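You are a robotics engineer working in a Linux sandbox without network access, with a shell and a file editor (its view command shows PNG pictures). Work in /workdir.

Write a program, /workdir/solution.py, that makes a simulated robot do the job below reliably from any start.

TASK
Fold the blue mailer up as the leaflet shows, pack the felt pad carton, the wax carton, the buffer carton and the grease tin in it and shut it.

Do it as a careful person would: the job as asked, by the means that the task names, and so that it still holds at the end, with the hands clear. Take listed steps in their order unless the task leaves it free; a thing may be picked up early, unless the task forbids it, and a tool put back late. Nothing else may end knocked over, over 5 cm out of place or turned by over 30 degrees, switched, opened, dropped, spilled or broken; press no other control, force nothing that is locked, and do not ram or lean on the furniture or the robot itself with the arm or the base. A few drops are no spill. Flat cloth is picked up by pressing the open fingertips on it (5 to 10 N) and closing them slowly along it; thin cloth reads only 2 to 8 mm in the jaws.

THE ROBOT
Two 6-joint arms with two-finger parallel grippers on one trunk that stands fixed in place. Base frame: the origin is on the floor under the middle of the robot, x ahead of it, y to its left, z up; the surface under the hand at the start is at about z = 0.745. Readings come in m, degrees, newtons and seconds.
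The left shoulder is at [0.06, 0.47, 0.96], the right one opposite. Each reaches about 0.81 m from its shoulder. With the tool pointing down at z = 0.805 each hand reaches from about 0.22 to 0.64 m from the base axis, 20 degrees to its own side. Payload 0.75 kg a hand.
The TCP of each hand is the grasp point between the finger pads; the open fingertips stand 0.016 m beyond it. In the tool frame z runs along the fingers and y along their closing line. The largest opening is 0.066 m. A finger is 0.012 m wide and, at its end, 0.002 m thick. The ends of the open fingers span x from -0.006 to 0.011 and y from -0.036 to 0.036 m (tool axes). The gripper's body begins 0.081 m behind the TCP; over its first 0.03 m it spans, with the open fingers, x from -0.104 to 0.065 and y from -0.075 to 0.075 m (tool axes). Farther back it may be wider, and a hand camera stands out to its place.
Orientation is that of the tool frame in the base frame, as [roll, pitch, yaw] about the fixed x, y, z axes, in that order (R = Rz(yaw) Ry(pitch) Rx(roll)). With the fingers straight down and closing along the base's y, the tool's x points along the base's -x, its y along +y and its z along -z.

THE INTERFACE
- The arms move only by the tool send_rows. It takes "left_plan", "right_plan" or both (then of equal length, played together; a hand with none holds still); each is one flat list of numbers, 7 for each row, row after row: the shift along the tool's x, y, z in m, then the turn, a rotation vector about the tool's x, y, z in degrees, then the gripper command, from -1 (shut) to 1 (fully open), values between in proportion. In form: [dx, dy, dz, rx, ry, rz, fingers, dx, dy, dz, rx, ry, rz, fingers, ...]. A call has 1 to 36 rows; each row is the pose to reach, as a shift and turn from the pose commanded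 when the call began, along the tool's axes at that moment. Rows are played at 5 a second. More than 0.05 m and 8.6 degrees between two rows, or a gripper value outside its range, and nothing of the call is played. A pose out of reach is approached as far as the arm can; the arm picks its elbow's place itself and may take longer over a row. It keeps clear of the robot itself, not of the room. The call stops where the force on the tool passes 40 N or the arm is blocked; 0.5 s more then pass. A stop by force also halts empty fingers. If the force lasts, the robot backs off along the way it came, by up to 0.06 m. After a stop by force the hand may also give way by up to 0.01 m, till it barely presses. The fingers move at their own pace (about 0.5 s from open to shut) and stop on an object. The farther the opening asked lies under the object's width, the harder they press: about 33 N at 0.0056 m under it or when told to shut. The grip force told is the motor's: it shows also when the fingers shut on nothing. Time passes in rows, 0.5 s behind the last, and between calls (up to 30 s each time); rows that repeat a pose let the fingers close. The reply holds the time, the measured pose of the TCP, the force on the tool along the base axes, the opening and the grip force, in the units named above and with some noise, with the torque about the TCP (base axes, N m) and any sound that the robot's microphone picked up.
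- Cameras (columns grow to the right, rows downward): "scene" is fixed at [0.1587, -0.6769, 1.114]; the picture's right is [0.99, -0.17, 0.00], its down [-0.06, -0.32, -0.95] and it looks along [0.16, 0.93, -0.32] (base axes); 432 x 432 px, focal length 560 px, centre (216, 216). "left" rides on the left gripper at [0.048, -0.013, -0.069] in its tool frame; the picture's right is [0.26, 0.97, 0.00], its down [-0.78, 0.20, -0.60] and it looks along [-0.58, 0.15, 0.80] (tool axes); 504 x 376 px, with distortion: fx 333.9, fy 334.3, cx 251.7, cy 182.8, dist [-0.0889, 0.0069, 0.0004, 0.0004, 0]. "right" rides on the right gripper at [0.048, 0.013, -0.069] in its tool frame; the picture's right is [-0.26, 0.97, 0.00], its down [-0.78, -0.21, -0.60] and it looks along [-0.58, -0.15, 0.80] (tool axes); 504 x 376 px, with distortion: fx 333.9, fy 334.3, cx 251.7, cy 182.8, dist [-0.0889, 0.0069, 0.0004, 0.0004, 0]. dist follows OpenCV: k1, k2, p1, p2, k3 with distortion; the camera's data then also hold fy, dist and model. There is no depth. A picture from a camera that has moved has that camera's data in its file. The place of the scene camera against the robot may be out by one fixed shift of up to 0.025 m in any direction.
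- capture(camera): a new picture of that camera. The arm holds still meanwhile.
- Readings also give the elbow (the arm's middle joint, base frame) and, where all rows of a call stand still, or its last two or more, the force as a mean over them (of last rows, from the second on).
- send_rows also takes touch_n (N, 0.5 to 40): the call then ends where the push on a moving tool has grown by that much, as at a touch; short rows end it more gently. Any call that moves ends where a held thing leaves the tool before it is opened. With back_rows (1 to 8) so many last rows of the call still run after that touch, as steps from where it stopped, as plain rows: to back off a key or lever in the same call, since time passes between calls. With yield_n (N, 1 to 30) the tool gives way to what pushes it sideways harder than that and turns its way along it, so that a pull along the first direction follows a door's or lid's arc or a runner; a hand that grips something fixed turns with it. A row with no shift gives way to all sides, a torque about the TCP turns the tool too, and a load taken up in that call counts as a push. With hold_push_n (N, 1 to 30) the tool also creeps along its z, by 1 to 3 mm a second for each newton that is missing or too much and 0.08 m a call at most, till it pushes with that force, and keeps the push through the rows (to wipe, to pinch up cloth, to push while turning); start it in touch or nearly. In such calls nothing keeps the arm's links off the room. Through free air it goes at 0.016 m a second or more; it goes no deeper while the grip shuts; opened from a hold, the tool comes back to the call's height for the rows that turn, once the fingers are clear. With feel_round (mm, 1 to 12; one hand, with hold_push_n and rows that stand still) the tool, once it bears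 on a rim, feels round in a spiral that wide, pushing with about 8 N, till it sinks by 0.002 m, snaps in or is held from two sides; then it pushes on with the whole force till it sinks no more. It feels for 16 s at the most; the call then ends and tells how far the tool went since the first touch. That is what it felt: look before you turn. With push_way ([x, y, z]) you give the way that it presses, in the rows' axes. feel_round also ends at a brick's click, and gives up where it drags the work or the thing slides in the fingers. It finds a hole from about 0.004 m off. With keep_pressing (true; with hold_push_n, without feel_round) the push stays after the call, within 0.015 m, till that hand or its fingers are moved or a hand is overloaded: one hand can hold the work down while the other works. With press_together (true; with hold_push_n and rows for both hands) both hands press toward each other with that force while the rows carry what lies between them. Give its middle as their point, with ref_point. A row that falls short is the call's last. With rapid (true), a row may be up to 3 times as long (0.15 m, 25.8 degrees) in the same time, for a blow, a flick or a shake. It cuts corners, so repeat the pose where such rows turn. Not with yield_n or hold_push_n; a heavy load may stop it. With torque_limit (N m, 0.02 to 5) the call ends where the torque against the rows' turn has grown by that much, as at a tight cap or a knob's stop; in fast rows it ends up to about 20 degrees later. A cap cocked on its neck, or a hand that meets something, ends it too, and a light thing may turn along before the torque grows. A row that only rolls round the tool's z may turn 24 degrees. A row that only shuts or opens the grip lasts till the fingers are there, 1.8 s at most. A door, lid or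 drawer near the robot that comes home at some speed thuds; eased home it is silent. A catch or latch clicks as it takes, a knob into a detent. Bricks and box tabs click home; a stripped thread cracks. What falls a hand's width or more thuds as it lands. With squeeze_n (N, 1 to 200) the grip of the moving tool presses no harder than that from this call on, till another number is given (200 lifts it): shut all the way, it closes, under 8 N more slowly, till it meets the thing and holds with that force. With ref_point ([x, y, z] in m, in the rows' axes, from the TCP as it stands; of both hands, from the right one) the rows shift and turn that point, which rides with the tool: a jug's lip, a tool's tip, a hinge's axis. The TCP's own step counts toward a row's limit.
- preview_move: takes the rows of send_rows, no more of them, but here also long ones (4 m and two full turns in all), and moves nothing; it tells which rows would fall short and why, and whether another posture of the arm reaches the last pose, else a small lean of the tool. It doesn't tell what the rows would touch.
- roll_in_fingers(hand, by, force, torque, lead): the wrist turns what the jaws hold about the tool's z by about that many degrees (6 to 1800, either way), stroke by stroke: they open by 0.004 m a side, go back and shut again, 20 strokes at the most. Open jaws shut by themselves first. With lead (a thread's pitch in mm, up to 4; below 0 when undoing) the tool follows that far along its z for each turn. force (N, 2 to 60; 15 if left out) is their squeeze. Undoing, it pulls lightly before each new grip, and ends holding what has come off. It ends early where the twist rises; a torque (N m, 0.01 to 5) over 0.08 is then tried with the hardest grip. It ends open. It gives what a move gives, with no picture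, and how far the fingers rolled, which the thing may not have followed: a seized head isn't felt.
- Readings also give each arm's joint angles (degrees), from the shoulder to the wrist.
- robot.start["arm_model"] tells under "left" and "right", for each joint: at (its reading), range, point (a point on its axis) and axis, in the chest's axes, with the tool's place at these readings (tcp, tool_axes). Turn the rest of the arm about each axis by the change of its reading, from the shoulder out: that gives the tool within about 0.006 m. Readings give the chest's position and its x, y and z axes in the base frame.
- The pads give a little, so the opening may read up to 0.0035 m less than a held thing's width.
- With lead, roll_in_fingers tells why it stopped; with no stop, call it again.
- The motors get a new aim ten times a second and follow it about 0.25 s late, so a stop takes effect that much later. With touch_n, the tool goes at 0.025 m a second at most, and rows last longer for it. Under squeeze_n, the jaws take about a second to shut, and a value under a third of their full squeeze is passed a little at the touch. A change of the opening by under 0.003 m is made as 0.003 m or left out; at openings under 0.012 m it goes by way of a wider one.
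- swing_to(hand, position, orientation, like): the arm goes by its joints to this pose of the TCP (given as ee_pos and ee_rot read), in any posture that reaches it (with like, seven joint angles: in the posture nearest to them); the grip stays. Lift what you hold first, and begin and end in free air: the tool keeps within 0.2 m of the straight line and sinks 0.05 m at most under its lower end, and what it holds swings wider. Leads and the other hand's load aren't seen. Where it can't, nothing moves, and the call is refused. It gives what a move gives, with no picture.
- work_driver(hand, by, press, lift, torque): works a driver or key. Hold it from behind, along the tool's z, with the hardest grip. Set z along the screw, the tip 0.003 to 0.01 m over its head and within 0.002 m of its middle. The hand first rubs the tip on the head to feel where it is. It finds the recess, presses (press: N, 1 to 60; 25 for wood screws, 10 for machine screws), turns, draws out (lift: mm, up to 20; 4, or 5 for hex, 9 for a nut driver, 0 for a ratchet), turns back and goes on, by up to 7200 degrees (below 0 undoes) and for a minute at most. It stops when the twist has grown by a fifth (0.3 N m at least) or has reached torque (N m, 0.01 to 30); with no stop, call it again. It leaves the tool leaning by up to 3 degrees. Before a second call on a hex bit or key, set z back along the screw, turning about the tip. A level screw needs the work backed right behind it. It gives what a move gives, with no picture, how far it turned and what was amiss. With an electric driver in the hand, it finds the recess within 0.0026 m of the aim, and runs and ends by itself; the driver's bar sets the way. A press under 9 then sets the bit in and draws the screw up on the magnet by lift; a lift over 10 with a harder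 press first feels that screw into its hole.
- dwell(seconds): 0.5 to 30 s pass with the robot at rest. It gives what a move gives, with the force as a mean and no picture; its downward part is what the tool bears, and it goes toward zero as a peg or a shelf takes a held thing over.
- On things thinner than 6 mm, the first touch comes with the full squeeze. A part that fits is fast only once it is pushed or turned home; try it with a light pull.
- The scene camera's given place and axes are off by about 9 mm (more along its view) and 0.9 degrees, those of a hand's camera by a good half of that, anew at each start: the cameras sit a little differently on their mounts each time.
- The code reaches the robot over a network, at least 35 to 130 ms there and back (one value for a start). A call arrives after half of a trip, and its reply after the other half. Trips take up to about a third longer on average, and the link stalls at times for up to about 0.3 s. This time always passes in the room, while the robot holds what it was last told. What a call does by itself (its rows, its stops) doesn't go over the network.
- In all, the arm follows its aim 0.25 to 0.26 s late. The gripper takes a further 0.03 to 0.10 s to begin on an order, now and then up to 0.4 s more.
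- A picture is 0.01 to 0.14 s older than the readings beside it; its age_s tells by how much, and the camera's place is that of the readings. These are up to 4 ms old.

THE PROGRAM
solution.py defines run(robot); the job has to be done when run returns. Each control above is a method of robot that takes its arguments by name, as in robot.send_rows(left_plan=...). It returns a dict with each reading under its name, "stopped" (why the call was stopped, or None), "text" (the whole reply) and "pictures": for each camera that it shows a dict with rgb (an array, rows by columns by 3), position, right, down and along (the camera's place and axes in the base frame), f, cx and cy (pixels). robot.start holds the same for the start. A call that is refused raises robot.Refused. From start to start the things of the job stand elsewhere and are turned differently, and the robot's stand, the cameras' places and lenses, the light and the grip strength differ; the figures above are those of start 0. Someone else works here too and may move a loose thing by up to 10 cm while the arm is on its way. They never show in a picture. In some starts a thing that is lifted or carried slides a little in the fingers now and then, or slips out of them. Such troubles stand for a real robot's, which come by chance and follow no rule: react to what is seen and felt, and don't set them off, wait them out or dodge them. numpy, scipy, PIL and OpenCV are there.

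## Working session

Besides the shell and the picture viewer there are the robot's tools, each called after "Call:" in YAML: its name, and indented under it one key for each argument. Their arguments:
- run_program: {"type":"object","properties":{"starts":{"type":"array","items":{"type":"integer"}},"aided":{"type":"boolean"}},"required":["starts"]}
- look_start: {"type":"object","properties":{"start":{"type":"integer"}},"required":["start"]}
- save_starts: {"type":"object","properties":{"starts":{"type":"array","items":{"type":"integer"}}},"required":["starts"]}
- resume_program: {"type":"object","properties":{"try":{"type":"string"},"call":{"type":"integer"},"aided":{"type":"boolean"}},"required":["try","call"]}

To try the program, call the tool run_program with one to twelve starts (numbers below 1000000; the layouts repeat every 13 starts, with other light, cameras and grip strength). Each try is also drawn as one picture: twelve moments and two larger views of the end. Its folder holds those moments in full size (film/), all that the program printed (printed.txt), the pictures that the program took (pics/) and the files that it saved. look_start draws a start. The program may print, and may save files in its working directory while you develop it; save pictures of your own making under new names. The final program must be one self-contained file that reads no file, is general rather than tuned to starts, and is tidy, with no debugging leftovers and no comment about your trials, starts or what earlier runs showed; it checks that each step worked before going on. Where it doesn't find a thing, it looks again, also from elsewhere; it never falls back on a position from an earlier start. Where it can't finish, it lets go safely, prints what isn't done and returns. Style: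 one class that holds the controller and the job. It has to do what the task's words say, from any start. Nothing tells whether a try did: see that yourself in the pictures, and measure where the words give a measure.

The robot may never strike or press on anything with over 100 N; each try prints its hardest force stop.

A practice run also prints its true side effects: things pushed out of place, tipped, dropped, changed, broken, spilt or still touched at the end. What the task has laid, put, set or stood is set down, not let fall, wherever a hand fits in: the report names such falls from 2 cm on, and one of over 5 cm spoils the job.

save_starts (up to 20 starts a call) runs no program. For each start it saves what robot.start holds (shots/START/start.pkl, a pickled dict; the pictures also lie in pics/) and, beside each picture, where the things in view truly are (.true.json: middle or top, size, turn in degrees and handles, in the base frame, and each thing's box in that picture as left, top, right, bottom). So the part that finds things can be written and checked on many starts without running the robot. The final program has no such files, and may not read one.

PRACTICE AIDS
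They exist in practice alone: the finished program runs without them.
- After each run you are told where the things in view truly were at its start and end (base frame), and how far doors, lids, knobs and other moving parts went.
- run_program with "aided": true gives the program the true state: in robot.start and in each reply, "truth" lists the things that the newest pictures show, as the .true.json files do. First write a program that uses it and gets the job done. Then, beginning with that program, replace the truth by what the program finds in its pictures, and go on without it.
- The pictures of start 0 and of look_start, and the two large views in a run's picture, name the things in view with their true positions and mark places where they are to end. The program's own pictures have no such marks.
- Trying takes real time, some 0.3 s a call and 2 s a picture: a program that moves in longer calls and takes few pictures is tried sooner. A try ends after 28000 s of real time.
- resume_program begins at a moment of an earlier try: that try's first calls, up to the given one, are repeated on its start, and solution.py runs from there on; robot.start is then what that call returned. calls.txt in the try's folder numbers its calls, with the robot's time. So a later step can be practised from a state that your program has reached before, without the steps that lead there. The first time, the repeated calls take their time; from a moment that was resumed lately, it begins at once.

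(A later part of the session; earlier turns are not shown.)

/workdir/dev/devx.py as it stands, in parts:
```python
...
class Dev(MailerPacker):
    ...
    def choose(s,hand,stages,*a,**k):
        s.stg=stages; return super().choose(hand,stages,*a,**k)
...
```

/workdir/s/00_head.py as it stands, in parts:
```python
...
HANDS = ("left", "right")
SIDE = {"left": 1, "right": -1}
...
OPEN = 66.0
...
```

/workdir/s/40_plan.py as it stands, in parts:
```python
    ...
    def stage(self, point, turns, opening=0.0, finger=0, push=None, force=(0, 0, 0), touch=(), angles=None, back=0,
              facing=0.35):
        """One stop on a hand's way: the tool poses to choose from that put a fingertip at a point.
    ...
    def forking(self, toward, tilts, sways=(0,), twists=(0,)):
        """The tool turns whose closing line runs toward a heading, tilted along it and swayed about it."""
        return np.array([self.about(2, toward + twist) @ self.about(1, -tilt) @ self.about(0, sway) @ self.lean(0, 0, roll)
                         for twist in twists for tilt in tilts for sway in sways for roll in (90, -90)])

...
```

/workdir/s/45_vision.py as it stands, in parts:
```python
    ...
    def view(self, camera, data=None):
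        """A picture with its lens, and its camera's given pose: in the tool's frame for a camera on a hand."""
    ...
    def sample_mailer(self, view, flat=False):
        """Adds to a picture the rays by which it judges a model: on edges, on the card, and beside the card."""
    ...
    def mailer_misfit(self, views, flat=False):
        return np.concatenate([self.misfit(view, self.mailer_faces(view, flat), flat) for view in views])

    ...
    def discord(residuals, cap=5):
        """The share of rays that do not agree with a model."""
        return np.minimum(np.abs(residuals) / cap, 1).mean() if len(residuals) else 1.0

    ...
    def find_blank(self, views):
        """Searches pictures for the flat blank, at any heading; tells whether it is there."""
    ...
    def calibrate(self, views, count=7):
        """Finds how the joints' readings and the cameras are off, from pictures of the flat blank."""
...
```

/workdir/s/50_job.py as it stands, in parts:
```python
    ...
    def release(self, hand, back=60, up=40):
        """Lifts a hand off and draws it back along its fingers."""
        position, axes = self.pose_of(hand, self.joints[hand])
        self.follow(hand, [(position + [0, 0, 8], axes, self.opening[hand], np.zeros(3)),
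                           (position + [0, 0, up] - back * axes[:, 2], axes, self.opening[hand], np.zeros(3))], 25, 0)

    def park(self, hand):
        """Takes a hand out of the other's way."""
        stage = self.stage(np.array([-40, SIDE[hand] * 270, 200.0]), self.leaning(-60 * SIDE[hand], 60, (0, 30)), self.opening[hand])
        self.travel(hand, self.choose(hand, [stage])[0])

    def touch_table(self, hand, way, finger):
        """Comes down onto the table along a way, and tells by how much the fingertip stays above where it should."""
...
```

```bash
cd /workdir; cat s/50_job.py
```

```text
    # ---- holding and folding ----

    def hold(self, hand, spots, turns, press=18, opening=OPEN / 2, angles=None):
        """Pins the blank to the table with one hand, at whichever of the spots suits it best."""
        points = np.repeat([[u, v, CARD] for u, v in spots], len(turns), 0)
        turns = np.tile(turns, (len(spots), 1, 1))
        way = self.choose(hand, [self.stage(points + [0, 0, up], turns, opening, [0, 0, -1.0], back=back, angles=angles)
                                 for up, back in ((30, 50), (8, 0), (0, 0))])
        self.travel(hand, way[0])
        self.follow(hand, way[1:2], pace=20, rest=1)
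        self.follow(hand, [(*way[2][:3], np.array([0, 0, -press]))], pace=5, rest=2)

    def clamp(self, hand, press=16):
        """Grips the front wall from above and presses it down, which holds the mailer and keeps that wall upright."""
        turns = self.forking(0, [0], range(-50, 51, 10))
        turns = turns[SIDE[hand] * turns[:, 1, 2] < -0.3]
        points = np.repeat([[-63, SIDE[hand] * v, 48] for v in (30, 40)], len(turns), 0)
        turns = np.tile(turns, (2, 1, 1))
        way = self.choose(hand, [self.stage(points, turns, 44, back=back, touch=["front wall"]) for back in (60, 0)])
        self.travel(hand, way[0])
        self.follow(hand, way[1:], rest=1)
        self.grip(hand, 0, 3)
        self.nudge(hand, force=(0, 0, -press), rest=2)
        self.angles["front wall"] = 90

    def drag(self, hand, place):
        """Slides the mailer, which the hand holds, to another place."""
        position, axes = self.pose_of(hand, self.joints[hand])
        point, press, targets = self.to_mailer(position), self.force[hand], []
        for share in np.linspace(0, 1, 6)[1:]:
            between = self.place + share * (np.array(place) - self.place)
            targets.append((self.to_base(point, between), self.about(2, between[2] - self.place[2]) @ axes,
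                            self.opening[hand], np.zeros(3)))
        self.nudge(hand, force=(0, 0, 0), rest=0)
        self.follow(hand, targets, pace=15, rest=2)
        self.place = np.array(place, float)
        self.nudge(hand, force=press, rest=2)

    def release(self, hand, back=60, up=40):
        """Lifts a hand off and draws it back along its fingers."""
        position, axes = self.pose_of(hand, self.joints[hand])
        self.follow(hand, [(position + [0, 0, 8], axes, self.opening[hand], np.zeros(3)),
                           (position + [0, 0, up] - back * axes[:, 2], axes, self.opening[hand], np.zeros(3))], 25, 0)

    def park(self, hand):
        """Takes a hand out of the other's way."""
        stage = self.stage(np.array([-40, SIDE[hand] * 270, 200.0]), self.leaning(-60 * SIDE[hand], 60, (0, 30)), self.opening[hand])
        self.travel(hand, self.choose(hand, [stage])[0])

    def touch_table(self, hand, way, finger):
        """Comes down onto the table along a way, and tells by how much the fingertip stays above where it should."""
        self.travel(hand, way[0])
        self.follow(hand, way[1:2])
        self.settle(hand)
        self.follow(hand, way[2:3], pace=4, rest=2)
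        axes = way[2][1]
        return self.fingertip(hand, np.sign(axes[:, 1] @ self.about(2, self.place[2]) @ finger))[2]

    def pry_ear(self, hand, end, push):
        """Presses a fingertip against the edge of a flat ear and lifts it by friction, so that a finger fits under."""
        sign, u = SIDE[hand], 90 if end == "back" else -90
        outward, turns = np.array([0, sign, 0.0]), self.forking(-90 * sign, [7], range(-20, 21, 10))

        def stages(floor):
            stops = [(162.5, 40, 0, 0), (162.5, 6, 0, 0), (162.5, -2, 0, -2), (157, floor, push, -1)]
            stops += [(100 + 57 * np.cos(angle), floor + 57 * np.sin(angle), push, 2) for angle in np.radians(range(5, 36, 5))]
            return [self.stage(np.array([u, sign * v, z]), turns, OPEN, outward, force=[0, 0, up] - inward * outward)
                    for v, z, inward, up in stops + [(168, 42, 0, 0), (168, 70, 0, 0)]]

        floor = self.touch_table(hand, self.choose(hand, stages(0), rigid=True), outward)
        way = self.choose(hand, stages(floor), onward=True, rigid=True)
        self.follow(hand, way[3:4], pace=3, rest=2)
        self.show(hand, 'floor %.1f' % floor)
        self.follow(hand, way[4:-2], rest=0)
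        self.show(hand, 'pried')
        self.follow(hand, way[-2:], rest=0)

    def lift_wall(self, hand, end, far):
        """Slides one finger under a raised ear and on under its wall, and carries the wall up past square."""
        sign, ahead, name = SIDE[hand], 1 if end == "back" else -1, f"{end} wall"
        touch, down = [name, f"{hand} {end} ear", "lid", f"{hand} wing"], np.array([0, 0, -1.0])
        low, slanted = self.forking(-90 * sign, [56], twists=(-10, 0, 10)), self.leaning(-90 * sign, 25, (50, 81))

        def stages(floor):
            stops = [self.stage(np.array([ahead * u, sign * v, z]), low, OPEN, down, force=force * down, touch=touch)
                     for u, v, z, force in ((100, 180, 50, 0), (100, 166, 6, 0), (100, 166, -2, 2), (100, 160, floor + 2, 0),
                                            (106, 120, floor + 2, 0), (110, 100, floor + 3, 0), (114, 83, floor + 6, 0))]
            for angle in [*np.linspace(15, far, 8), *np.linspace(far, far / 2 - 12, 4)[1:]]:
                point, push = self.underside(name, ahead * 117, sign * 83, {name: angle})
                across = np.abs(slanted[..., 1] @ push)
                stops.append(self.stage(point, slanted[across > 0.93 * across.max()], OPEN, -push, touch=touch,
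                                        force=push * angle / 50 * (len(stops) < 15),
                                        angles={name: max(angle, far / 2 * (len(stops) > 14))}))
            return stops

        floor = self.touch_table(hand, self.choose(hand, stages(0)), down)
        way = self.choose(hand, stages(floor)[3:], onward=True)
        self.follow(hand, way[:4], pace=8, rest=0)
        self.show(hand, 'under %.1f' % floor)
        self.follow(hand, way[4:], rest=0)
        self.release(hand, 110, 10)
        self.angles[name] = 0.55 * far - 10

    def set_wall(self, hand, end):
        """Pushes a wall far over inward, so that it stays upright. The holder makes way for the lid."""
        sign, ahead, name = SIDE[hand], 1 if end == "back" else -1, f"{end} wall"
        start, turns, stages = self.angles[name], self.leaning(-90 * sign - 40 * sign * ahead, 50, (20, 81)), []
        angles = [start - 12, *np.linspace(start, 120, 6), 130, 140, 150, 157]
        for angle in angles:
            point, push = self.underside(name, ahead * 116, sign * np.interp(angle, [55, 120], [88, 70]), {name: angle})
            force = max(min(angle - start, 0.45 * angle + 7.5), 0) / 8.5
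            toward_hinge = np.cross(push, [0, -ahead, 0]) * np.interp(angle, [70, 110, 140, 175], [0.3, 0.9, 0.6, 0.1])
            if not stages:
                stages.append(self.stage(point, turns, push=push, back=70, facing=0))
            stages.append(self.stage(point, turns, push=push, force=force * (push + toward_hinge), touch=[name],
                                     angles={name: np.clip(angle, start, 150)}, facing=np.interp(angle, [50, 120], [0, 0.3])))
        way = self.choose(hand, stages)
        self.travel(hand, way[0])
        self.follow(hand, way[1:8], pace=8)
        self.show(hand, 'at 120')
        if end == "back":
            self.release(self.other(hand), 150, 10)
        self.follow(hand, way[8:], pace=5, rest=2)
        self.show(hand, 'at 150')
        self.follow(hand, [(*stop[:3], stop[3] * share) for stop, share in zip(way[-2:1:-1], np.linspace(0.6, 0, 9))], rest=0)
        self.release(hand, 90, 10)
        self.angles[name] = 78

    def pin_base(self, hand, end):
        """Holds the base down for work on the front or the back wall."""
        spots = [(u, SIDE[hand] * v) for u in ((-75, -55, -35) if end == "back" else (26, 32)) for v in (55, 70)]
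        self.hold(hand, spots, self.leaning(-80 * SIDE[hand], 40, (20, 61)), 20, 0, {f"{end} wall": 120 if end == "back" else 140})

    def fold_ear(self, hand, side, end):
        """Sweeps an ear in, far past square, so that it stays near square when it springs back."""
        name, sign = f"{side} {end} ear", SIDE[side]
        spot = (93.5 if end == "back" else -93.5, sign * 143)
        start = self.angles[name]
        turns = self.leaning(-90 * sign, 100, (15, 61))
        point, push = self.underside(name, *spot, {name: start - 25})
        stages = [self.stage(point, turns, push=push, back=back, facing=-0.3) for back in (45, 0)]
        for angle in np.linspace(start, 155, 11):
            point, push = self.underside(name, *spot, {name: angle})
            stages.append(self.stage(point, turns, push=push, force=push * max(angle, 0) / 50, touch=[name],
                                     angles={name: angle}, facing=np.interp(angle, [0, 120], [0, 0.35])))
        way = self.choose(hand, stages)
        self.travel(hand, way[0])
        self.follow(hand, way[1:])
        self.follow(hand, [(*stop[:3], np.zeros(3)) for stop in way[::-1]], pace=20, rest=0)
        self.angles[name] = 80

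    def push_panel(self, hand, name, spot, start, end, turns, force=0.0, at=None):
        """Pushes a panel with the shut fingers from one angle to another, and comes back the same way."""
        stages = []
        for angle in np.linspace(start, end, int(abs(end - start) / 15) + 2):
            point, push = self.underside(at or name, *spot, {name: angle})
            if not stages:
                stages.append(self.stage(point, turns, push=push, back=40, facing=0))
            stages.append(self.stage(point, turns, push=push, force=push * force * (angle - start) / (end - start),
                                     touch=[at or name], angles={name: max(angle, self.angles[name])}, facing=0.1))
        way = self.choose(hand, stages)
        self.travel(hand, way[0])
        self.follow(hand, way[1:])
        self.follow(hand, [(*stop[:3], np.zeros(3)) for stop in way[::-1]], pace=20, rest=0)

    def chain(self, side, outer, top=0, inner=0):
        return {f"{side} outer wall": outer, f"{side} wall top": top, f"{side} inner wall": inner}

    def lift_side(self, side):
        """The holding hand raises the mailer to let a finger under one side, which is then bent up as a whole."""
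        hand, sign, name = side, SIDE[side], f"{side} inner wall"
        inward, turns = np.array([0, -sign, 0.0]), self.forking(-90 * sign, [30, 37], range(-30, 31, 10))
        stages = [self.stage([-30, sign * v, 14], turns, OPEN, -inward) for v in (262, 226)]
        for lift, reach in ((12, 224), (22, 222), (34, 220), (46, 218), (58, 216), (70, 215), (82, 215)):
            angles = self.chain(side, lift)
            point, push = self.underside(name, -30, sign * reach, angles)
            stages.append(self.stage(point - push * max(48 - lift, 0) / 4, turns, OPEN, -inward, None, 2 * push,
                                     list(angles), angles))
        way = self.choose(hand, stages)
        self.travel(hand, way[0])
        holder = self.other(hand)
        far = 105 if self.angles[f"{holder} outer wall"] > 80 else 238
        by = sign * np.degrees(34 / (far + 238))
        self.nudge(holder, force=(0, 0, 0), rest=0)
        self.rock(holder, by, 0, (0, -sign * far, 0))
        self.follow(hand, way[1:3])
        self.rock(holder, -by, 0, (0, -sign * far, 0))
        self.nudge(holder, force=(0, 0, -16))
        self.follow(hand, way[3:])
        self.follow(hand, [(*way[-3][:3], np.zeros(3))], pace=20, rest=0)
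        self.nudge(hand, -70 * inward, pace=20, rest=0)
        self.angles.update(self.chain(side, 40))

    def crease_side(self, side):
        """Pushes a side over close to its wall top, and draws it down outward so that this crease is set hard."""
        hand, sign, name = side, SIDE[side], f"{side} inner wall"
        inward, toward = np.array([0, -sign, 0.0]), -90 * sign
        touch = [*self.chain(side, 0), f"{side} front ear", f"{side} back ear"]
        turns = self.forking(toward, [30, 37, 45], range(-30, 31, 10), range(-20, 21, 10))
        stages = []
        for outer, top, reach, opening, force in (
                (14, 0, 255, 0, (0, 0)), (18, 0, 228, 0, (0, 0)), (30, 0, 224, 0, (0, 1)), (44, 0, 220, 0, (1, 1)),
                (58, 0, 210, 10, (1, 0)), (70, 0, 198, 24, (2, 0)), (80, 0, 191, 36, (2, 0)), (90, 0, 190, 36, (4, 0)),
                (91, 15, 190, 36, (10, -3)), (91, 35, 190, 36, (10, -7)), (91, 58, 190, 36, (6, -10)),
                (78, 76, 190, 36, (1, -12)), (62, 94, 190, 36, (2, -12)), (48, 108, 190, 36, (3, -12)),
                (34, 120, 190, 36, (3, -12)), (40, 70, 190, 36, (0, 0)), (30, 40, 200, 36, (0, 0))):
            angles = self.chain(side, outer, top)
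            point, push = self.underside(name, -20, sign * reach, angles)
            stages.append(self.stage(point, turns if len(stages) < 5 else self.forking(toward, [37, 45], range(-30, 31, 10)),
                                     opening, inward, push if len(stages) > 3 else None, force[0] * inward + [0, 0, force[1]],
                                     touch, angles if len(stages) > 3 else self.chain(side, 60), facing=-1))
        way = self.choose(hand, stages)
        self.travel(hand, way[0])
        self.follow(hand, way[1:8])
        self.nudge(self.other(hand), force=-6 * inward + [0, 0, -20], rest=0)
        self.follow(hand, way[8:11], pace=4)
        self.nudge(self.other(hand), force=-2 * inward + [0, 0, -14], rest=0)
        self.follow(hand, way[11:15], pace=5)
        self.follow(hand, way[15:])
        self.angles.update(self.chain(side, 42, 58))

    def roll_side(self, side):
        """One finger stands the outer wall up while the other rolls the inner wall down; both end pinching them."""
        hand, sign = side, SIDE[side]
        inward, toward, sways = np.array([0, -sign, 0.0]), -90 * sign, range(-30, 31, 10)
        touch = [*self.chain(side, 0), f"{side} front ear", f"{side} back ear"]
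        stages = []
        for v, height, tilt, opening, outer, top, inner, push in (
                (215, 26, 55, 66, 42, 58, 0, 0), (175, 24, 55, 66, 52, 62, 0, 1), (140, 24, 55, 66, 68, 70, 0, 2),
                (118, 24, 55, 66, 78, 80, 0, 3), (105.5, 24, 52, 66, 90, 78, 0, 6), (105.5, 20, 40, 62, 90, 88, 15, 4),
                (105.5, 16, 30, 58, 90, 88, 25, 3), (105.5, 15, 20, 50, 90, 88, 38, 2), (105.5, 15, 10, 40, 90, 88, 50, 1),
                (105.5, 15, 2, 32, 90, 88, 60, 0), (105.5, 15, -4, 26, 90, 88, 66, 0)):
            stages.append(self.stage(np.array([0, sign * v, height]), self.forking(toward, [tilt], sways), opening, -inward,
                                     None, push * inward - [0, 0, 3 * (inner > 0)], touch if stages else (),
                                     self.chain(side, outer, top, inner)))
        way = self.choose(hand, stages)
        self.travel(hand, way[0])
        self.follow(hand, way[1:], pace=8)
        self.grip(hand, 0, 3)

    def click_side(self, side):
        """Rolls the pinch outward, which lifts the tabs over the base, and back, which sinks them in their slots."""
        self.play(side, [(self.read_joints(side), 0, np.array([0, 0, -4.0]))])
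        for by, press in ((6, 4), (6, 4), (-7, 12), (-5, 14), (-4, 18), (4, 4)):
            self.rock(side, -SIDE[side] * by, press)
            self.show(side, 'rock%d' % by)
            if "click" in self.last["text"]:
                return True
        return False

    def rock(self, hand, by, press, pivot=None):
        """Rolls the hand about the mailer's u axis, round a pivot or round its own fingertips."""
        position, axes = self.pose_of(hand, self.joints[hand])
        heading = self.about(2, self.place[2])
        turn = heading @ self.about(0, by) @ heading.T
        pivot = position + axes @ [2, 0, 16] if pivot is None else self.to_base(pivot)
        self.follow(hand, [(pivot + turn @ (position - pivot), turn @ axes, 0, np.array([0, 0, -press]))], rest=2)

    def clamp_ear(self, hand):
        """Grips a back ear and presses it down, which holds the mailer and keeps the back wall upright."""
        name, sign = f"{hand} back ear", SIDE[hand]
        turns = self.forking(-90 * sign, [0, 10, 20], range(-50, 51, 10), [-10, 0, 10])
        start, end = (self.underside(name, 100, sign * 146, angles)[0] for angles in ({}, {"back wall": 91}))
        way = self.choose(hand, [self.stage(start, turns, 36, back=back, touch=[name, f"{hand} front ear"]) for back in (50, 0)])
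        self.travel(hand, way[0])
        self.follow(hand, way[1:])
        self.grip(hand, 0, 3)
        self.nudge(hand, end - start, force=(-3, 0, -16), pace=4, rest=2)

    def beside(self, hand, twists=(0,)):
        """The tool turns that come at the standing lid from a hand's own side, closing across it."""
        return self.forking(0, [0], [-SIDE[hand] * sway for sway in range(50, 91, 10)], twists)

    def clamp_side(self, hand, press=16):
        """Grips a locked side wall and presses it down, clear of where the flap and the wings are to come."""
        turns = self.forking(-90 * SIDE[hand], [0], range(-50, 51, 10))
        turns = turns[turns[:, 0, 2] > 0.3]
        way = self.choose(hand, [self.stage(np.array([-22, SIDE[hand] * 100.4, 46]), turns, 40, back=back,
                                            touch=self.chain(hand, 0), angles={"flap": 70}) for back in (60, 0)])
        self.travel(hand, way[0])
        self.follow(hand, way[1:])
        self.grip(hand, 0, 3)
        self.nudge(hand, force=(0, 0, -press), rest=2)

    def bend(self, hand, name, spot, slants, end, lean=0, force=0):
        """Creases a panel of the lid: it lies between the fingers, whose tips pinch its hinge, and turns with them."""
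        fingers = self.about(2, np.array(slants)) @ -np.array([*PANELS[name][2], 0])
        flat = np.array([np.c_[np.cross([0, 0, up], along), [0, 0, up], along] for along in fingers for up in (1, -1)])
        start, lid, stages = self.angles[name], self.angles["lid"], []
        for share, opening, back in ((0, OPEN, 85), (0, OPEN, 0), *((share, 0, 0) for share in np.linspace(0, 1, 7)),
                                     (1, 24, 0), (0.8, 40, 40), (0.7, 40, 85)):
            angles = {name: start + share * (end - start), "lid": lid + share * (lean - lid)}
            turn, shift = self.fold({**self.angles, **angles})[name]
            stages.append(self.stage(turn @ [*spot, CARD / 2] + shift, turn @ flat, opening, back=back, angles=angles,
                                     force=(force * (share > 0) * (opening == 0), 0, 0), touch=[name, "lid"]))
        way = self.choose(hand, stages, rigid=True)
        self.travel(hand, way[0])
        self.follow(hand, way[1:2])
        self.grip(hand, 0, 3)
        self.follow(hand, way[3:9])
        self.grip(hand, 24)
        self.follow(hand, way[10:], pace=20)
        self.angles[name] = 0.55 * end

    def flatten(self, hand, name, spot, turns, force):
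        """One finger sweeps a panel of the lid round while the other goes behind the lid; then both pinch it flat."""
        front = np.array([-1.0, 0, 0])
        point, push = self.underside(name, *spot, {name: 10})
        stages = [self.stage(point, turns, 10, front, back=back) for back in (50, 0)]
        for angle, opening, share in ((40, 25, 0), (60, 40, 0.5), (80, 52, 1), (100, 52, 1), (118, 46, 1), (135, 38, 0.5),
                                      (150, 29, 0), (162, 20, 0)):
            point, push = self.underside(name, *spot, {name: angle})
            stages.append(self.stage(point, turns, opening, front, None, push * force * share, [name, "lid"], {name: angle}))
        way = self.choose(hand, stages)
        self.travel(hand, way[0])
        self.follow(hand, way[1:])
        self.grip(hand, 0, 3)
        self.show(hand, 'flat')
        self.follow(hand, [(*stop[:3], np.zeros(3)) for stop in way[:2:-1]], pace=20, rest=0)
        self.release(hand, 60, 10)
        self.angles[name] = 95

    def fold_flap(self, hand):
        sign = SIDE[hand]
        self.bend(hand, "flap", (245, sign * 25), [sign * slant for slant in (10, 20, 30, 40, 50)], 90, -5, 3)
        self.flatten(hand, "flap", (287, sign * 15), self.forking(0, [0], [-sign * sway for sway in range(0, 61, 10)]), 6)

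    def fold_wing(self, hand):
        name, sign = f"{hand} wing", SIDE[hand]
        self.bend(hand, name, (183, sign * 90.5), [-sign * slant for slant in (0, 10, 20, 30)], 70)
        self.flatten(hand, name, (195, sign * 132), self.beside(hand, (-10, 0, 10)), 4)

    def press_ridge(self, hand, press=16):
        """Holds the mailer by the outer edge of a side wall, which leaves the lid free to shut."""
        turns = self.forking(0, [0], [-SIDE[hand] * sway for sway in (30, 40)])
        point = np.array([0, SIDE[hand] * 104.5, 68.5])
        way = self.choose(hand, [self.stage(point + [0, 0, up], turns, OPEN, back=back, touch=self.chain(hand, 0))
                                 for up, back in ((10, 50), (8, 0), (0, 0))])
        self.travel(hand, way[0])
        self.follow(hand, way[1:2], rest=1)
        self.settle(hand)
        self.follow(hand, [(*way[2][:3], np.array([0, 0, -press]))], pace=5, rest=2)

    def shut_lid(self, hand):
        """The fingers pinch lid and flap toward each other and swing them down; then the lid is pressed home."""
        stages, far, start = [], np.array([1.0, 0, 0]), self.angles["lid"]
        steps = [(start - 8, start - 38, OPEN, 0), (start, start - 38, OPEN, 0), (start, start - 36, 22, 0)]
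        steps += [(lid, lid - 34, 22, 1.5) for lid in np.linspace(start, 70, 6)[1:]]
        for lid, tilt, opening, force in steps + [(71, 15, 32, 3), (72, 0, OPEN, 4), (81, 0, OPEN, 6), (90, 0, OPEN, 9)]:
            point, push = self.underside("lid", 215, SIDE[hand] * 10, {"lid": lid})
            turns = self.forking(0, [tilt], [-SIDE[hand] * sway for sway in range(0, 61, 10)])
            if not stages:
                stages.append(self.stage(point, turns, opening, far, back=60))
            stages.append(self.stage(point, turns, opening, far, None, force * push, ["lid", "flap"],
                                     {"lid": max(lid, start), "flap": 95 if opening > 40 else 110}))
        way = self.choose(hand, stages)
        self.travel(hand, way[0])
        self.follow(hand, way[1:4], pace=8, rest=3)
        self.follow(hand, way[4:], pace=8)
        for press in (14, 20):
            self.nudge(hand, force=(0, 0, -press), rest=2)
            self.show(hand, 'home')
```

```bash
cd /workdir; cat dev/devx.py dev/mk2.sh dev/p.sh dev/vis.py; cat dev/dry2.py
```

```text
import pickle,time,sys,copy,base64,zlib
KEEP=('offset','mount','balance','goods','board','home','steps','bias','slack','force','opening','sent','joints','place','angles','obstacles')
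ABBR={'front wall':'fw','back wall':'bw','lid':'lid','flap':'flap','base':'base'}
for sd in HANDS:
    for k,v in {'back ear':'be','front ear':'fe','wing':'w','outer wall':'ow','wall top':'wt','inner wall':'iw'}.items(): ABBR[sd+' '+k]=sd[0]+v
FULL={v:k for k,v in ABBR.items()}
def tname(n): return 'base' if n=='blue mailer' else n[12:].replace('lid wing','wing').replace('tuck ','') if n.startswith('blue mailer') else None
CEN={'base':(0,0),'back wall':(94.1,0),'front wall':(-93.9,0),'lid':(186.5,0),'flap':(275.5,0)}
for sd,sg in SIDE.items():
    for k,v in {'back ear':(92.6,127.6),'front ear':(-92.6,127.6),'wing':(187,116.3),'outer wall':(0,135.9),'wall top':(0,171.7),'inner wall':(0,207.1)}.items(): CEN[sd+' '+k]=(v[0],sg*v[1])
class Dev(MailerPacker):
    def __init__(s,robot):
        super().__init__(robot); s.caps=[]; s.seen={}; s.fake=type(robot).__name__=='Fake'; np.set_printoptions(suppress=True,linewidth=200)
        s.states={}; s.trace=False
        if s.fake: robot.owner=s
        if STATE: s.__dict__.update(pickle.loads(zlib.decompress(base64.b64decode(STATE)))); s.keep()
        if STATE and s.fake:
            robot.q={h:s.joints[h] for h in HANDS}; robot.c={h:[s.sent[h][0]/1000,s.sent[h][1]] for h in HANDS}; robot.g={h:s.opening[h]/33-1 for h in HANDS}; s.last=robot.rep()
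    def keep(s): s.states[s.last['time_s']]=copy.deepcopy({k:getattr(s,k) for k in KEEP if hasattr(s,k)})
    def play(s,*a,**k):
        try: super().play(*a,**k)
        finally: s.keep()
    def follow(s,h,targets,pace=12,rest=1):
        if not s.trace or len(targets)<3: return super().follow(h,targets,pace,rest)
        for i in range(0,len(targets),s.trace):
            super().follow(h,targets[i:i+s.trace],pace,rest if i+s.trace>=len(targets) else 0); s.show(h,min(i+s.trace,len(targets)))
    def cal4(s):
        s.offset={'left':np.array([0.68,0.65,-0.65,-3.04,1.9,-1.74]),'right':np.array([2.5,1.68,-1.55,-7.36,0.78,-2.97])}
    def at(s,x,y,hd,**A): s.place=np.array([x,y,hd],float); s.angles.update({FULL[k]:v for k,v in A.items()})
    def rehome(s,dz=8):
        for h in HANDS:
            p,R=s.pose_of(h,s.read_joints(h)); q=s.joints_for(h,p+[0,0,dz],R,s.read_joints(h)); p,R=s.aim(h,q,np.zeros(3))
            s.opening[h]=min(66,s.last[h+'_width']*1000)
            s.last=s.robot.swing_to(hand=h,position=(p/1000).tolist(),orientation=Rotation.from_matrix(R).as_euler('xyz',degrees=True).tolist(),like=np.insert(q,2,0).tolist()); s.sent[h]=(p,R); s.joints[h]=q
    def cap(s,c,tag=''):
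        r=s.robot.capture(camera=c); s.caps.append(dict(cam=c,tag=tag,pic=r['pictures'][c],truth=r.get('truth'),read={k:v for k,v in s.last.items() if k not in('pictures','truth','arm_model')},place=s.place.copy(),angles=dict(s.angles))); s.last={**s.last,'truth':r.get('truth')}; s.keep(); return r
    def sync(s,pose=True):
        T={tname(t['name']):t for t in s.last.get('truth') or []}; T={k:t for k,t in T.items() if k in PANELS}
        for k,t in T.items():
            if 'now' in t: s.angles[k]=t['now']
        def known(k): return k=='base' or (k in T and known(PANELS[k][0]))
        F=s.fold(s.angles); K=[k for k in T if known(k) and (k=='base' or T[k]['centre'][2]<.80)]
        if len(K)<3 or not pose: return
        A=np.array([F[k][0]@[*CEN[k],1.5]+F[k][1] for k in K])[:,:2]; B=np.array([T[k]['centre'][:2] for k in K])*1000; a=A-A.mean(0); b=B-B.mean(0)
        hd=np.degrees(np.arctan2((a[:,0]*b[:,1]-a[:,1]*b[:,0]).sum(),(a*b).sum())); s.place=np.array([*(B.mean(0)-s.about(2,hd)[:2,:2]@A.mean(0)),hd])
    def ang(s):
        o=''
        for t in s.last.get('truth') or []:
            k=tname(t['name'])
            if k=='base' and s.seen.get('M')!=(t['centre'],t['yaw'],t['tilt']): s.seen['M']=(t['centre'],t['yaw'],t['tilt']); o+=' M%d,%d,%g'%(t['centre'][0]*1000,t['centre'][1]*1000,t['yaw']+90)+(' t%g'%t['tilt'] if t['tilt'] else '')
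            if k in ABBR and 'now' in t and abs(t['now']-s.seen.get(k,0))>1: s.seen[k]=t['now']; o+=' %s=%.0f'%(ABBR[k],t['now'])
        return o
    def show(s,h,tag=''):
        if s.fake: return
        e=(s.pose_of(h,s.read_joints(h))[0]-s.pose_of(h,s.joints[h])[0])@s.about(2,s.place[2]); f=lambda v:','.join('%.0f'%x for x in v)
        print(*(['@%.1f'%s.last['time_s']] if isinstance(tag,str) else []),tag,h[0],f(s.fingertip(h)),'e',f(e),'F',f(np.array(s.last.get(h+'_mean force',s.last[h+'_force']))@s.about(2,s.place[2])),'w%.1f'%(s.last[h+'_width']*1000),s.ang(),*[l for l in s.last['text'].split('\n') if 'sound' in l.lower() or 'click' in l or 'heard' in l])
    def choose(s,hand,stages,*a,**k):
        s.stg=stages; return super().choose(hand,stages,*a,**k)
    def worst(s,hand,stop,stage):
        other=HANDS[hand=='left']; C={**s.obstacles,other:s.hand_cloud(*s.pose_of(other,s.joints[other]),s.opening[other])}
        for n,(R,t) in s.fold({**s.angles,**(stage['angles'] or {})}).items():
            p=s.panel_points[n]@R.T+t; C[ABBR[n]]=s.to_base(p[p[:,2]>6])
        o=[]
        for n,p in C.items():
            if len(p):
                l=(p-stop[0])@stop[1]; f,b=s.hand_distance(*l.T,stop[2]); o+=[(b.min(),n+':b%s'%np.round(l[b.argmin()]).astype(int))]+([] if FULL.get(n,n) in stage['touch'] else [(f.min()+5,n+':f')])
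        return ' '.join('%s %.0f'%(n,g) for g,n in sorted(o)[:2])
    def note(s,hand,way,gaps,cost):
        if not s.fake: return
        def d(R):
            R=s.about(2,-s.place[2])@R; az=np.degrees(np.arctan2(R[1,2],R[0,2])); t=np.degrees(np.arccos(min(1,-R[2,2]))); M=s.lean(az,t,0).T@R
            return '%.0f/%.0f/%.0f'%(az,t,-np.degrees(np.arctan2(M[1,0],M[0,0])))
        print(sys._getframe(3).f_code.co_name,hand[0],'q5 %.0f'%way[0][4][4],'cost %.0f'%cost,'gap',*['%.0f'%min(g,40) for g in gaps],'|',*[d(way[i][1]) for i in sorted({0,len(way)//3,2*len(way)//3,len(way)-1})],*([s.worst(hand,way[np.argmin(gaps)],s.stg[np.argmin(gaps)])] if min(gaps)<10 else []))
def run(robot):
    s=Dev(robot)
    try: exp(s)
    except RuntimeError as e:
        print('ERR',e); s.cap('scene'); print(s.ang())
        if s.fake: raise
    finally: pickle.dump(s.states,open('states.pkl','wb')); pickle.dump(s.caps,open('caps.pkl','wb')); pickle.dump([({}, {k:v for k,v in s.last.items() if k!='pictures'})],open('log.pkl','wb'))
def explain(s,hand,stage):
    J=s.joints_for(hand,stage['position'],stage['axes'],1)
    for i,q in enumerate(J):
        R=s.about(2,-s.place[2])@stage['axes'][i]
        print('f',np.round(R[:,2],2),'cam',np.round(R[:,0],2),'q',np.round(q),s.worst(hand,(stage['position'][i],stage['axes'][i],stage['opening']),stage))
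class Loose(Dev):
    """Plans only: hands jump to their targets."""
    def read_joints(s,h): return s.joints[h] if hasattr(s,'joints') and h in s.joints and hasattr(s,'log') else super().read_joints(h)
    def play(s,h,rows,rest=1,**k): s.joints[h],s.opening[h],s.force[h]=rows[-1]
    def follow(s,h,T,pace=12,rest=1):
        q=T[-1][4] if len(T[-1])>4 else s.joints_for(h,*T[-1][:2],s.joints[h])
        if np.isfinite(q).all(): s.joints[h]=q
        s.opening[h]=T[-1][2]
    def travel(s,h,t): s.follow(h,[t])
    def note(s,hand,way,gaps,cost):
        if s.loud: super().note(hand,way,gaps,cost)
        s.log.append((sys._getframe(2).f_code.co_name if sys._getframe(2).f_code.co_name!='choose' else sys._getframe(3).f_code.co_name,cost,min(gaps)))
    def score(s,f,loud=False):
        s.log=[]; s.loud=loud
        try: f()
        except RuntimeError as e: s.log.append(('X',999,-99))
        return ' '.join('%s:%.0f/%.0f'%(n[:4],c,g) for n,c,g in s.log if n!='park')
#!/bin/bash
# mk2.sh experiment.py [RUN [CALL]] -> solution.py (dev build, with the controller state of that moment inlined), then dry run
cd /workdir; cat s/[0-8]*.py dev/devx.py "$1" > solution.py
python3 - $2 $3 <<'P' >> solution.py
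import sys,glob,pickle,base64,zlib,os
st=''
if len(sys.argv)>1:
    d=glob.glob(f'/workdir/runs/{int(sys.argv[1]):03d}_*')[0]; L=[l.split() for l in open(d+'/calls.txt') if l.split()[0].isdigit()]
    c=sys.argv[2] if len(sys.argv)>2 else L[-1][0]; t=[float(l[1]) for l in L if l[0]==c][0]
    if os.path.exists(d+'/states.pkl'):
        S=pickle.load(open(d+'/states.pkl','rb')); k=max(x for x in S if x<=t+.06); st=base64.b64encode(zlib.compress(pickle.dumps(S[k]))).decode(); print('state at',k,'for',os.path.basename(d),'call',c,'time',t,file=sys.stderr)
print(f'STATE={st!r}')
P
python3 dev/dry2.py ${START:-4} $2 2>/tmp/err || grep -v "^ *[~^]*$" /tmp/err | tail -${TB:-3}
#!/bin/bash
# print head of the newest run's printed.txt (the part the tool cuts off)
f=$(ls -d /workdir/runs/* | tail -1)/printed.txt; head -c $(( $(stat -c %s $f) > 1900 ? $(stat -c %s $f) - 1900 : 0 )) $f | cut -c1-170
import sys,pickle,glob,time,json,runpy,numpy as np,cv2
sys.path.insert(0,'/workdir/dev')
src=''.join(open(f).read() for f in sorted(glob.glob('/workdir/s/[0-8]*.py')))+open('/workdir/dev/devx.py').read()+'\nSTATE=""\n'
exec(compile(src,'core','exec'),globals())
class Fake:
    def __init__(s,n): s.start=pickle.load(open(f'/workdir/shots/{n}/start.pkl','rb'))
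def true_things(n):
    T={}
    for f in glob.glob(f'/workdir/shots/{n}/pics/*.true.json'):
        for t in json.load(open(f))['things']: T[t['name']]=t
    return T
def draw(s,v,faces,tag='',rays=True):
    im=np.ascontiguousarray(v['rgb'][...,::-1].clip(0,255).astype(np.uint8)); p,R=s.camera_pose(v)
    px=lambda c:cv2.projectPoints(np.ascontiguousarray(c),np.zeros(3),np.zeros(3),v['lens'],v['dist'])[0][:,0]
    if rays and 'rays' in v:
        for r,c in zip(v['rays'],((0,255,255),(255,255,255),(0,120,0))):
            if len(r):
                for x,y in px(r): im[int(round(y))%im.shape[0],int(round(x))%im.shape[1]]=c
    for f in faces:
        c=(np.vstack([np.linspace(a,b,6) for a,b in zip(f,np.roll(f,-1,0))])-p)@R
        ok=(c[:,2]>10)&(np.hypot(c[:,0],c[:,1])<1.3*c[:,2]); q=px(c)
        for i in range(len(q)-1):
            if ok[i] and ok[i+1]: cv2.line(im,tuple(np.int32(q[i]*16)),tuple(np.int32(q[i+1]*16)),(0,0,255),1,cv2.LINE_AA,4)
    if im.shape[1]!=504: im=np.pad(cv2.resize(im,(376,376),interpolation=cv2.INTER_AREA),((0,0),(64,64),(0,0)))
    cv2.putText(im,tag,(4,18),0,.55,(0,255,255),2); return im
def sheet(ims,cols=4,scale=.8,out='/tmp/a.png'):
    ims=ims+[ims[0]*0]*(-len(ims)%cols); cv2.imwrite(out,cv2.resize(np.vstack([np.hstack(ims[r:r+cols]) for r in range(0,len(ims),cols)]),None,fx=scale,fy=scale,interpolation=cv2.INTER_AREA))
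import sys,pickle,runpy,os,glob,time; sys.path.insert(0,'/workdir/dev')
from kin import *
class Fake:
    class Refused(Exception): pass
    def __init__(s,n):
        s.start=pickle.load(open(f'/workdir/shots/{n}/start.pkl','rb'))
        if len(sys.argv)>2: s.start.update(pickle.load(open(glob.glob(f'/workdir/runs/{int(sys.argv[2]):03d}_*/log.pkl')[0],'rb'))[-1][1])
        s.start['truth']=None; s.s=dict(s.start); s.c={h:[np.array(s.s[h+'_ee_pos']),RPY(s.s[h+'_ee_rot'])] for h in SH}; s.g={h:s.s[h+'_width']/.033-1 for h in SH}; s.rows=0
    def rep(s):
        for h in SH: s.s[h+'_ee_pos']=list(s.c[h][0]); s.s[h+'_ee_rot']=list(toRPY(s.c[h][1])); s.s[h+'_width']=(s.g[h]+1)*.033
        if hasattr(s,'owner'):
            for h in SH: s.s[h+'_joint angles']=list(np.insert(s.owner.joints[h],2,0))
        return dict(s.s,stopped=None,text='')
    def swing_to(s,hand,position,orientation,like=None): s.c[hand]=[np.array(position),RPY(orientation)]; return s.rep()
    def send_rows(s,left_plan=None,right_plan=None,**k):
        for h,pl in (('left',left_plan),('right',right_plan)):
            if pl is None: continue
            a=np.array(pl).reshape(-1,7); assert len(a)<=36 and np.isfinite(a).all(); b=np.vstack([np.zeros(7),a]); assert np.linalg.norm(np.diff(b[:,:3],axis=0),axis=1).max()<=.05
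            r=Rot.from_rotvec(b[:,3:6],degrees=True); assert np.degrees((r[:-1].inv()*r[1:]).magnitude()).max()<8.6; assert abs(a[:,6]).max()<=1
            s.dv=max(getattr(s,'dv',0),np.linalg.norm(np.diff(b[:,3:6],axis=0),axis=1).max())
            p,R=s.c[h]; s.c[h]=[p+R@a[-1,:3],R@Rot.from_rotvec(a[-1,3:6],degrees=True).as_matrix()]; s.g[h]=a[-1,6]; s.rows+=len(a)+2.5
        return s.rep()
    def capture(s,camera): return {'pictures':s.start['pictures'],'text':'','stopped':None}
    def dwell(s,seconds): return s.rep()
if __name__=='__main__':
    os.chdir('/tmp'); t=time.time(); f=Fake(int(sys.argv[1])); runpy.run_path('/workdir/solution.py')['run'](f)
    print('dry ok: robot %.0f s, cpu %.1f s, max rotvec step %.1f'%(f.rows/5,time.time()-t,getattr(f,'dv',0)))
```

```bash
cd /workdir; for f in e36 e39 e40 e42; do echo "## $f"; cat dev/$f.py; done; cat /tmp/t1.py; ls runs | tail -5; ls runs/083*; cat dev/sheet.py
```

```text
## e36
def exp(s):
    s.cap('scene'); s.sync(); print(s.ang()); h="right"
    if s.fake: s.angles["back wall"]=84
    s.lift_side(h); s.sync()
    s.drag('left',(445,65,-20)); s.cap('scene'); s.sync(); s.show('left','drag')
    s.trace=1
    s.crease_side(h); s.cap('scene'); s.show(h,'creased'); s.trace=2
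    s.roll_side(h); s.cap('left'); s.show(h,'pinch')
    if s.click_side(h): return
    s.grip('left',44); s.release('left',50,10); s.cap('scene'); s.sync(); print(s.ang())
    s.clamp_ear('left'); s.cap('scene'); s.click_side(h)
## e39
def exp(s):
    h="right"; s.cap('left'); s.show(h,'start')
    s.nudge('left',force=(0,0,-6)); s.show(h,'holder 6')
    for sq in (14,9):
        s.grip(h,0,4,sq); s.show(h,'sq%d'%sq)
        for by,press in ((5,3),(-5,6),(-5,8),(5,3)):
            s.rock(h,-SIDE[h]*by,press); s.show(h,'rock%d'%by)
    s.cap('left'); s.cap('scene'); s.show(h,'end')
## e40
def exp(s):
    s.clamp_side('left'); s.fold_flap('right'); s.cap('scene'); s.show('right','flap'); s.sync()
    s.fold_wing('right'); s.cap('scene'); s.show('right','wing')
    s.grip('left',40); s.release('left',60,10); s.cap('scene'); s.sync(); s.clamp_side('right')
    s.angles['left wing']=-4; s.fold_wing('left'); s.cap('scene'); s.show('left','wing')
    s.grip('right',40); s.release('right',90,0); s.cap('scene'); s.sync(); print(s.ang())
    s.press_ridge('left'); s.cap('left'); s.show('left','ridge'); s.trace=1; s.shut_lid('right'); s.cap('scene')
    for h in HANDS: s.release(h)
    s.cap('scene'); print(s.ang())
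## e42
def exp(s):
    s=Loose(s.robot); s.fake=True
    def reset(x,y,h,**A):
        s.angles=dict.fromkeys(PANELS,0.0); s.at(x,y,h,**A); s.opening={k:66 for k in HANDS}; s.score(lambda:(s.park('left'),s.park('right')))
    s.settle=lambda h:None; s.touch_table=lambda h,w,f:(s.follow(h,w[2:3]),0)[1]
    for x,y,h in ((280,210,0),(330,210,0),(380,210,0)):
        reset(x,y,h); print(x,y,h,s.score(lambda:(s.pin_base('right','back'),s.lift_wall('left','back',120),s.set_wall('left','back')),True))
    for x,y,h in ((410,210,0),):
        reset(x,y,h,bw=78); print(x,y,h,s.score(lambda:(s.pin_base('right','front'),s.lift_wall('left','front',110),s.set_wall('left','front')),True))
exec(open('/workdir/dev/vis.py').read())
ims=[]
for n in range(33):
    r=Fake(n); s=Dev(r); t=time.time()
    V=[s.sample_mailer(s.view(c,r.start['pictures'][c]),True) for c in ('left','scene')]
    ok=s.find_blank(V); m=true_things(n)['blue mailer']; e=s.place-[m['centre'][0]*1000,m['centre'][1]*1000,m['yaw']+90]
    print(n,ok,e.round(),'%.2f'%s.discord(s.mailer_misfit(V,True),25),[len(v['rays'][0]) for v in V],{k[0]:v.round(2).tolist()[::2] for k,v in s.balance.items()},'%.1fs'%(time.time()-t))
    if n in(0,5,21,26): ims+=[draw(s,v,s.mailer_faces(v,True),str(n)) for v in V]
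sheet(ims)
079_start4
080_start4
081_start4
082_start4
083_start4
calls.txt
caps.pkl
film
film.png
log.pkl
pics
printed.txt
solution.py
states.pkl
import sys,pickle,cv2,numpy as np,glob
def sheet(run,sel=None,cols=3,scale=1.0,gamma=1.0,out='/tmp/a.png'):
    d=glob.glob(f'/workdir/runs/{int(run):03d}_*')[0]
    C=pickle.load(open(d+'/caps.pkl','rb'))
    idx=list(range(len(C))) if sel is None else sel
    ims=[]
    for i in idx:
        c=C[i]; im=c['pic']['rgb'][:,:,::-1]
        if c['cam']!='scene' and c['pic']['down'][2]>0: im=im[::-1,::-1]
        if c['cam']=='scene': im=cv2.resize(np.ascontiguousarray(im),(376,376),interpolation=cv2.INTER_AREA); im=np.pad(im,((0,0),(64,64),(0,0)))
        im=(255*(im/255.)**gamma).astype(np.uint8); im=cv2.resize(im,None,fx=scale,fy=scale,interpolation=cv2.INTER_CUBIC if scale>1 else cv2.INTER_AREA)
        cv2.putText(im,f"{i} {c['cam'][0]} {c['tag']}",(3,14),0,0.5,(0,255,255),1); ims.append(im)
    while len(ims)%cols: ims.append(np.zeros_like(ims[0]))
    cv2.imwrite(out,np.vstack([np.hstack(ims[r:r+cols]) for r in range(0,len(ims),cols)]))
if __name__=='__main__':
    a=sys.argv
    sel=None if len(a)<3 or a[2]=='all' else list(eval(a[2]))
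    sheet(a[1],sel,int(a[3]) if len(a)>3 else 3,float(a[4]) if len(a)>4 else 1,float(a[5]) if len(a)>5 else 1)
```

```bash
cd /workdir; cat > dev/e43.py <<'E'
def truth_place(s):
    for t in s.robot.start['truth'] or []:
        if t['name']=='blue mailer': return np.array([t['centre'][0]*1000,t['centre'][1]*1000,t['yaw']+90])
    return np.zeros(3)
def exp(s):
    st=s.robot.start
    V=[s.sample_mailer(s.view(c,st['pictures'][c]),True) for c in ('left','scene')]
    assert s.find_blank(V)
    s.calibrate(V)
    pickle.dump([{**v,'rgb':v['rgb'].clip(0,255).astype(np.uint8)} for v in V],open('views.pkl','wb'))
    print('t %.0f'%s.last['time_s'],'place err',(s.place-truth_place(s)).round(1),'disc',*['%.2f'%s.discord(s.mailer_misfit([v],True),3) for v in V])
    for h in HANDS: print(h,s.offset[h].round(1),s.mount[h].round(1))
    print(s.mount['scene'].round(1))
    o=[]
    for h in HANDS:
        for tilt,v in ((7,60),(50,60),(25,-60)):
            sg=SIDE[h]
            try:
                way=s.choose(h,[s.stage(np.array([0,v*sg if h=='left' else -abs(v)-40*(v<0),z]),s.forking(-90*sg,[tilt],range(-20,21,10)),OPEN,[0,0,-1.],force=(0,0,f)) for z,f in ((50,0),(9,0),(0,-2))],rigid=True)
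                o.append('%.1f'%(s.touch_table(h,way,np.array([0,0,-1.]))-3)); s.release(h)
            except RuntimeError as e: o.append('x')
        s.park(h)
    print('touch',*o)
E
START=0 dev/mk2.sh dev/e43.py | tail -12
```

```text
park r q5 57 cost 1 gap 40 | 45/28/15
t 0 place err [291.4 315.4  -8.1] disc 0.09 0.09 0.09 0.09 0.08 0.09 0.10 0.08 0.09 0.01 0.01 0.01 0.01 0.01 0.01 0.01 0.09
left [-0.7 -0.   0.   0.  -0.  -0. ] [-0.1  0.   0.6 -0.6 -1.5 -1.7]
right [-1.  -1.9  0.5 -0.1  0.   0.5] [-1.2  0.6  4.1  0.   0.1  0.2]
[-3.5 33.9 -7.7 -0.6  1.5  1. ]
exp l q5 59 cost 2 gap 40 40 40 | -161/21/-20 -161/21/-20 -161/21/-20
exp l q5 68 cost 1 gap 40 32 23 | -103/51/-82 -103/51/-82 -103/51/-82
exp l q5 57 cost 1 gap 40 40 40 | -131/32/-54 -131/32/-54 -131/32/-54
park l q5 70 cost 1 gap 40 | 0/0/-150
park r q5 57 cost 0 gap 40 | 45/28/15
touch -4.7 -3.4 -3.6 x x x
dry ok: robot 127 s, cpu 15.9 s, max rotvec step 7.7
```

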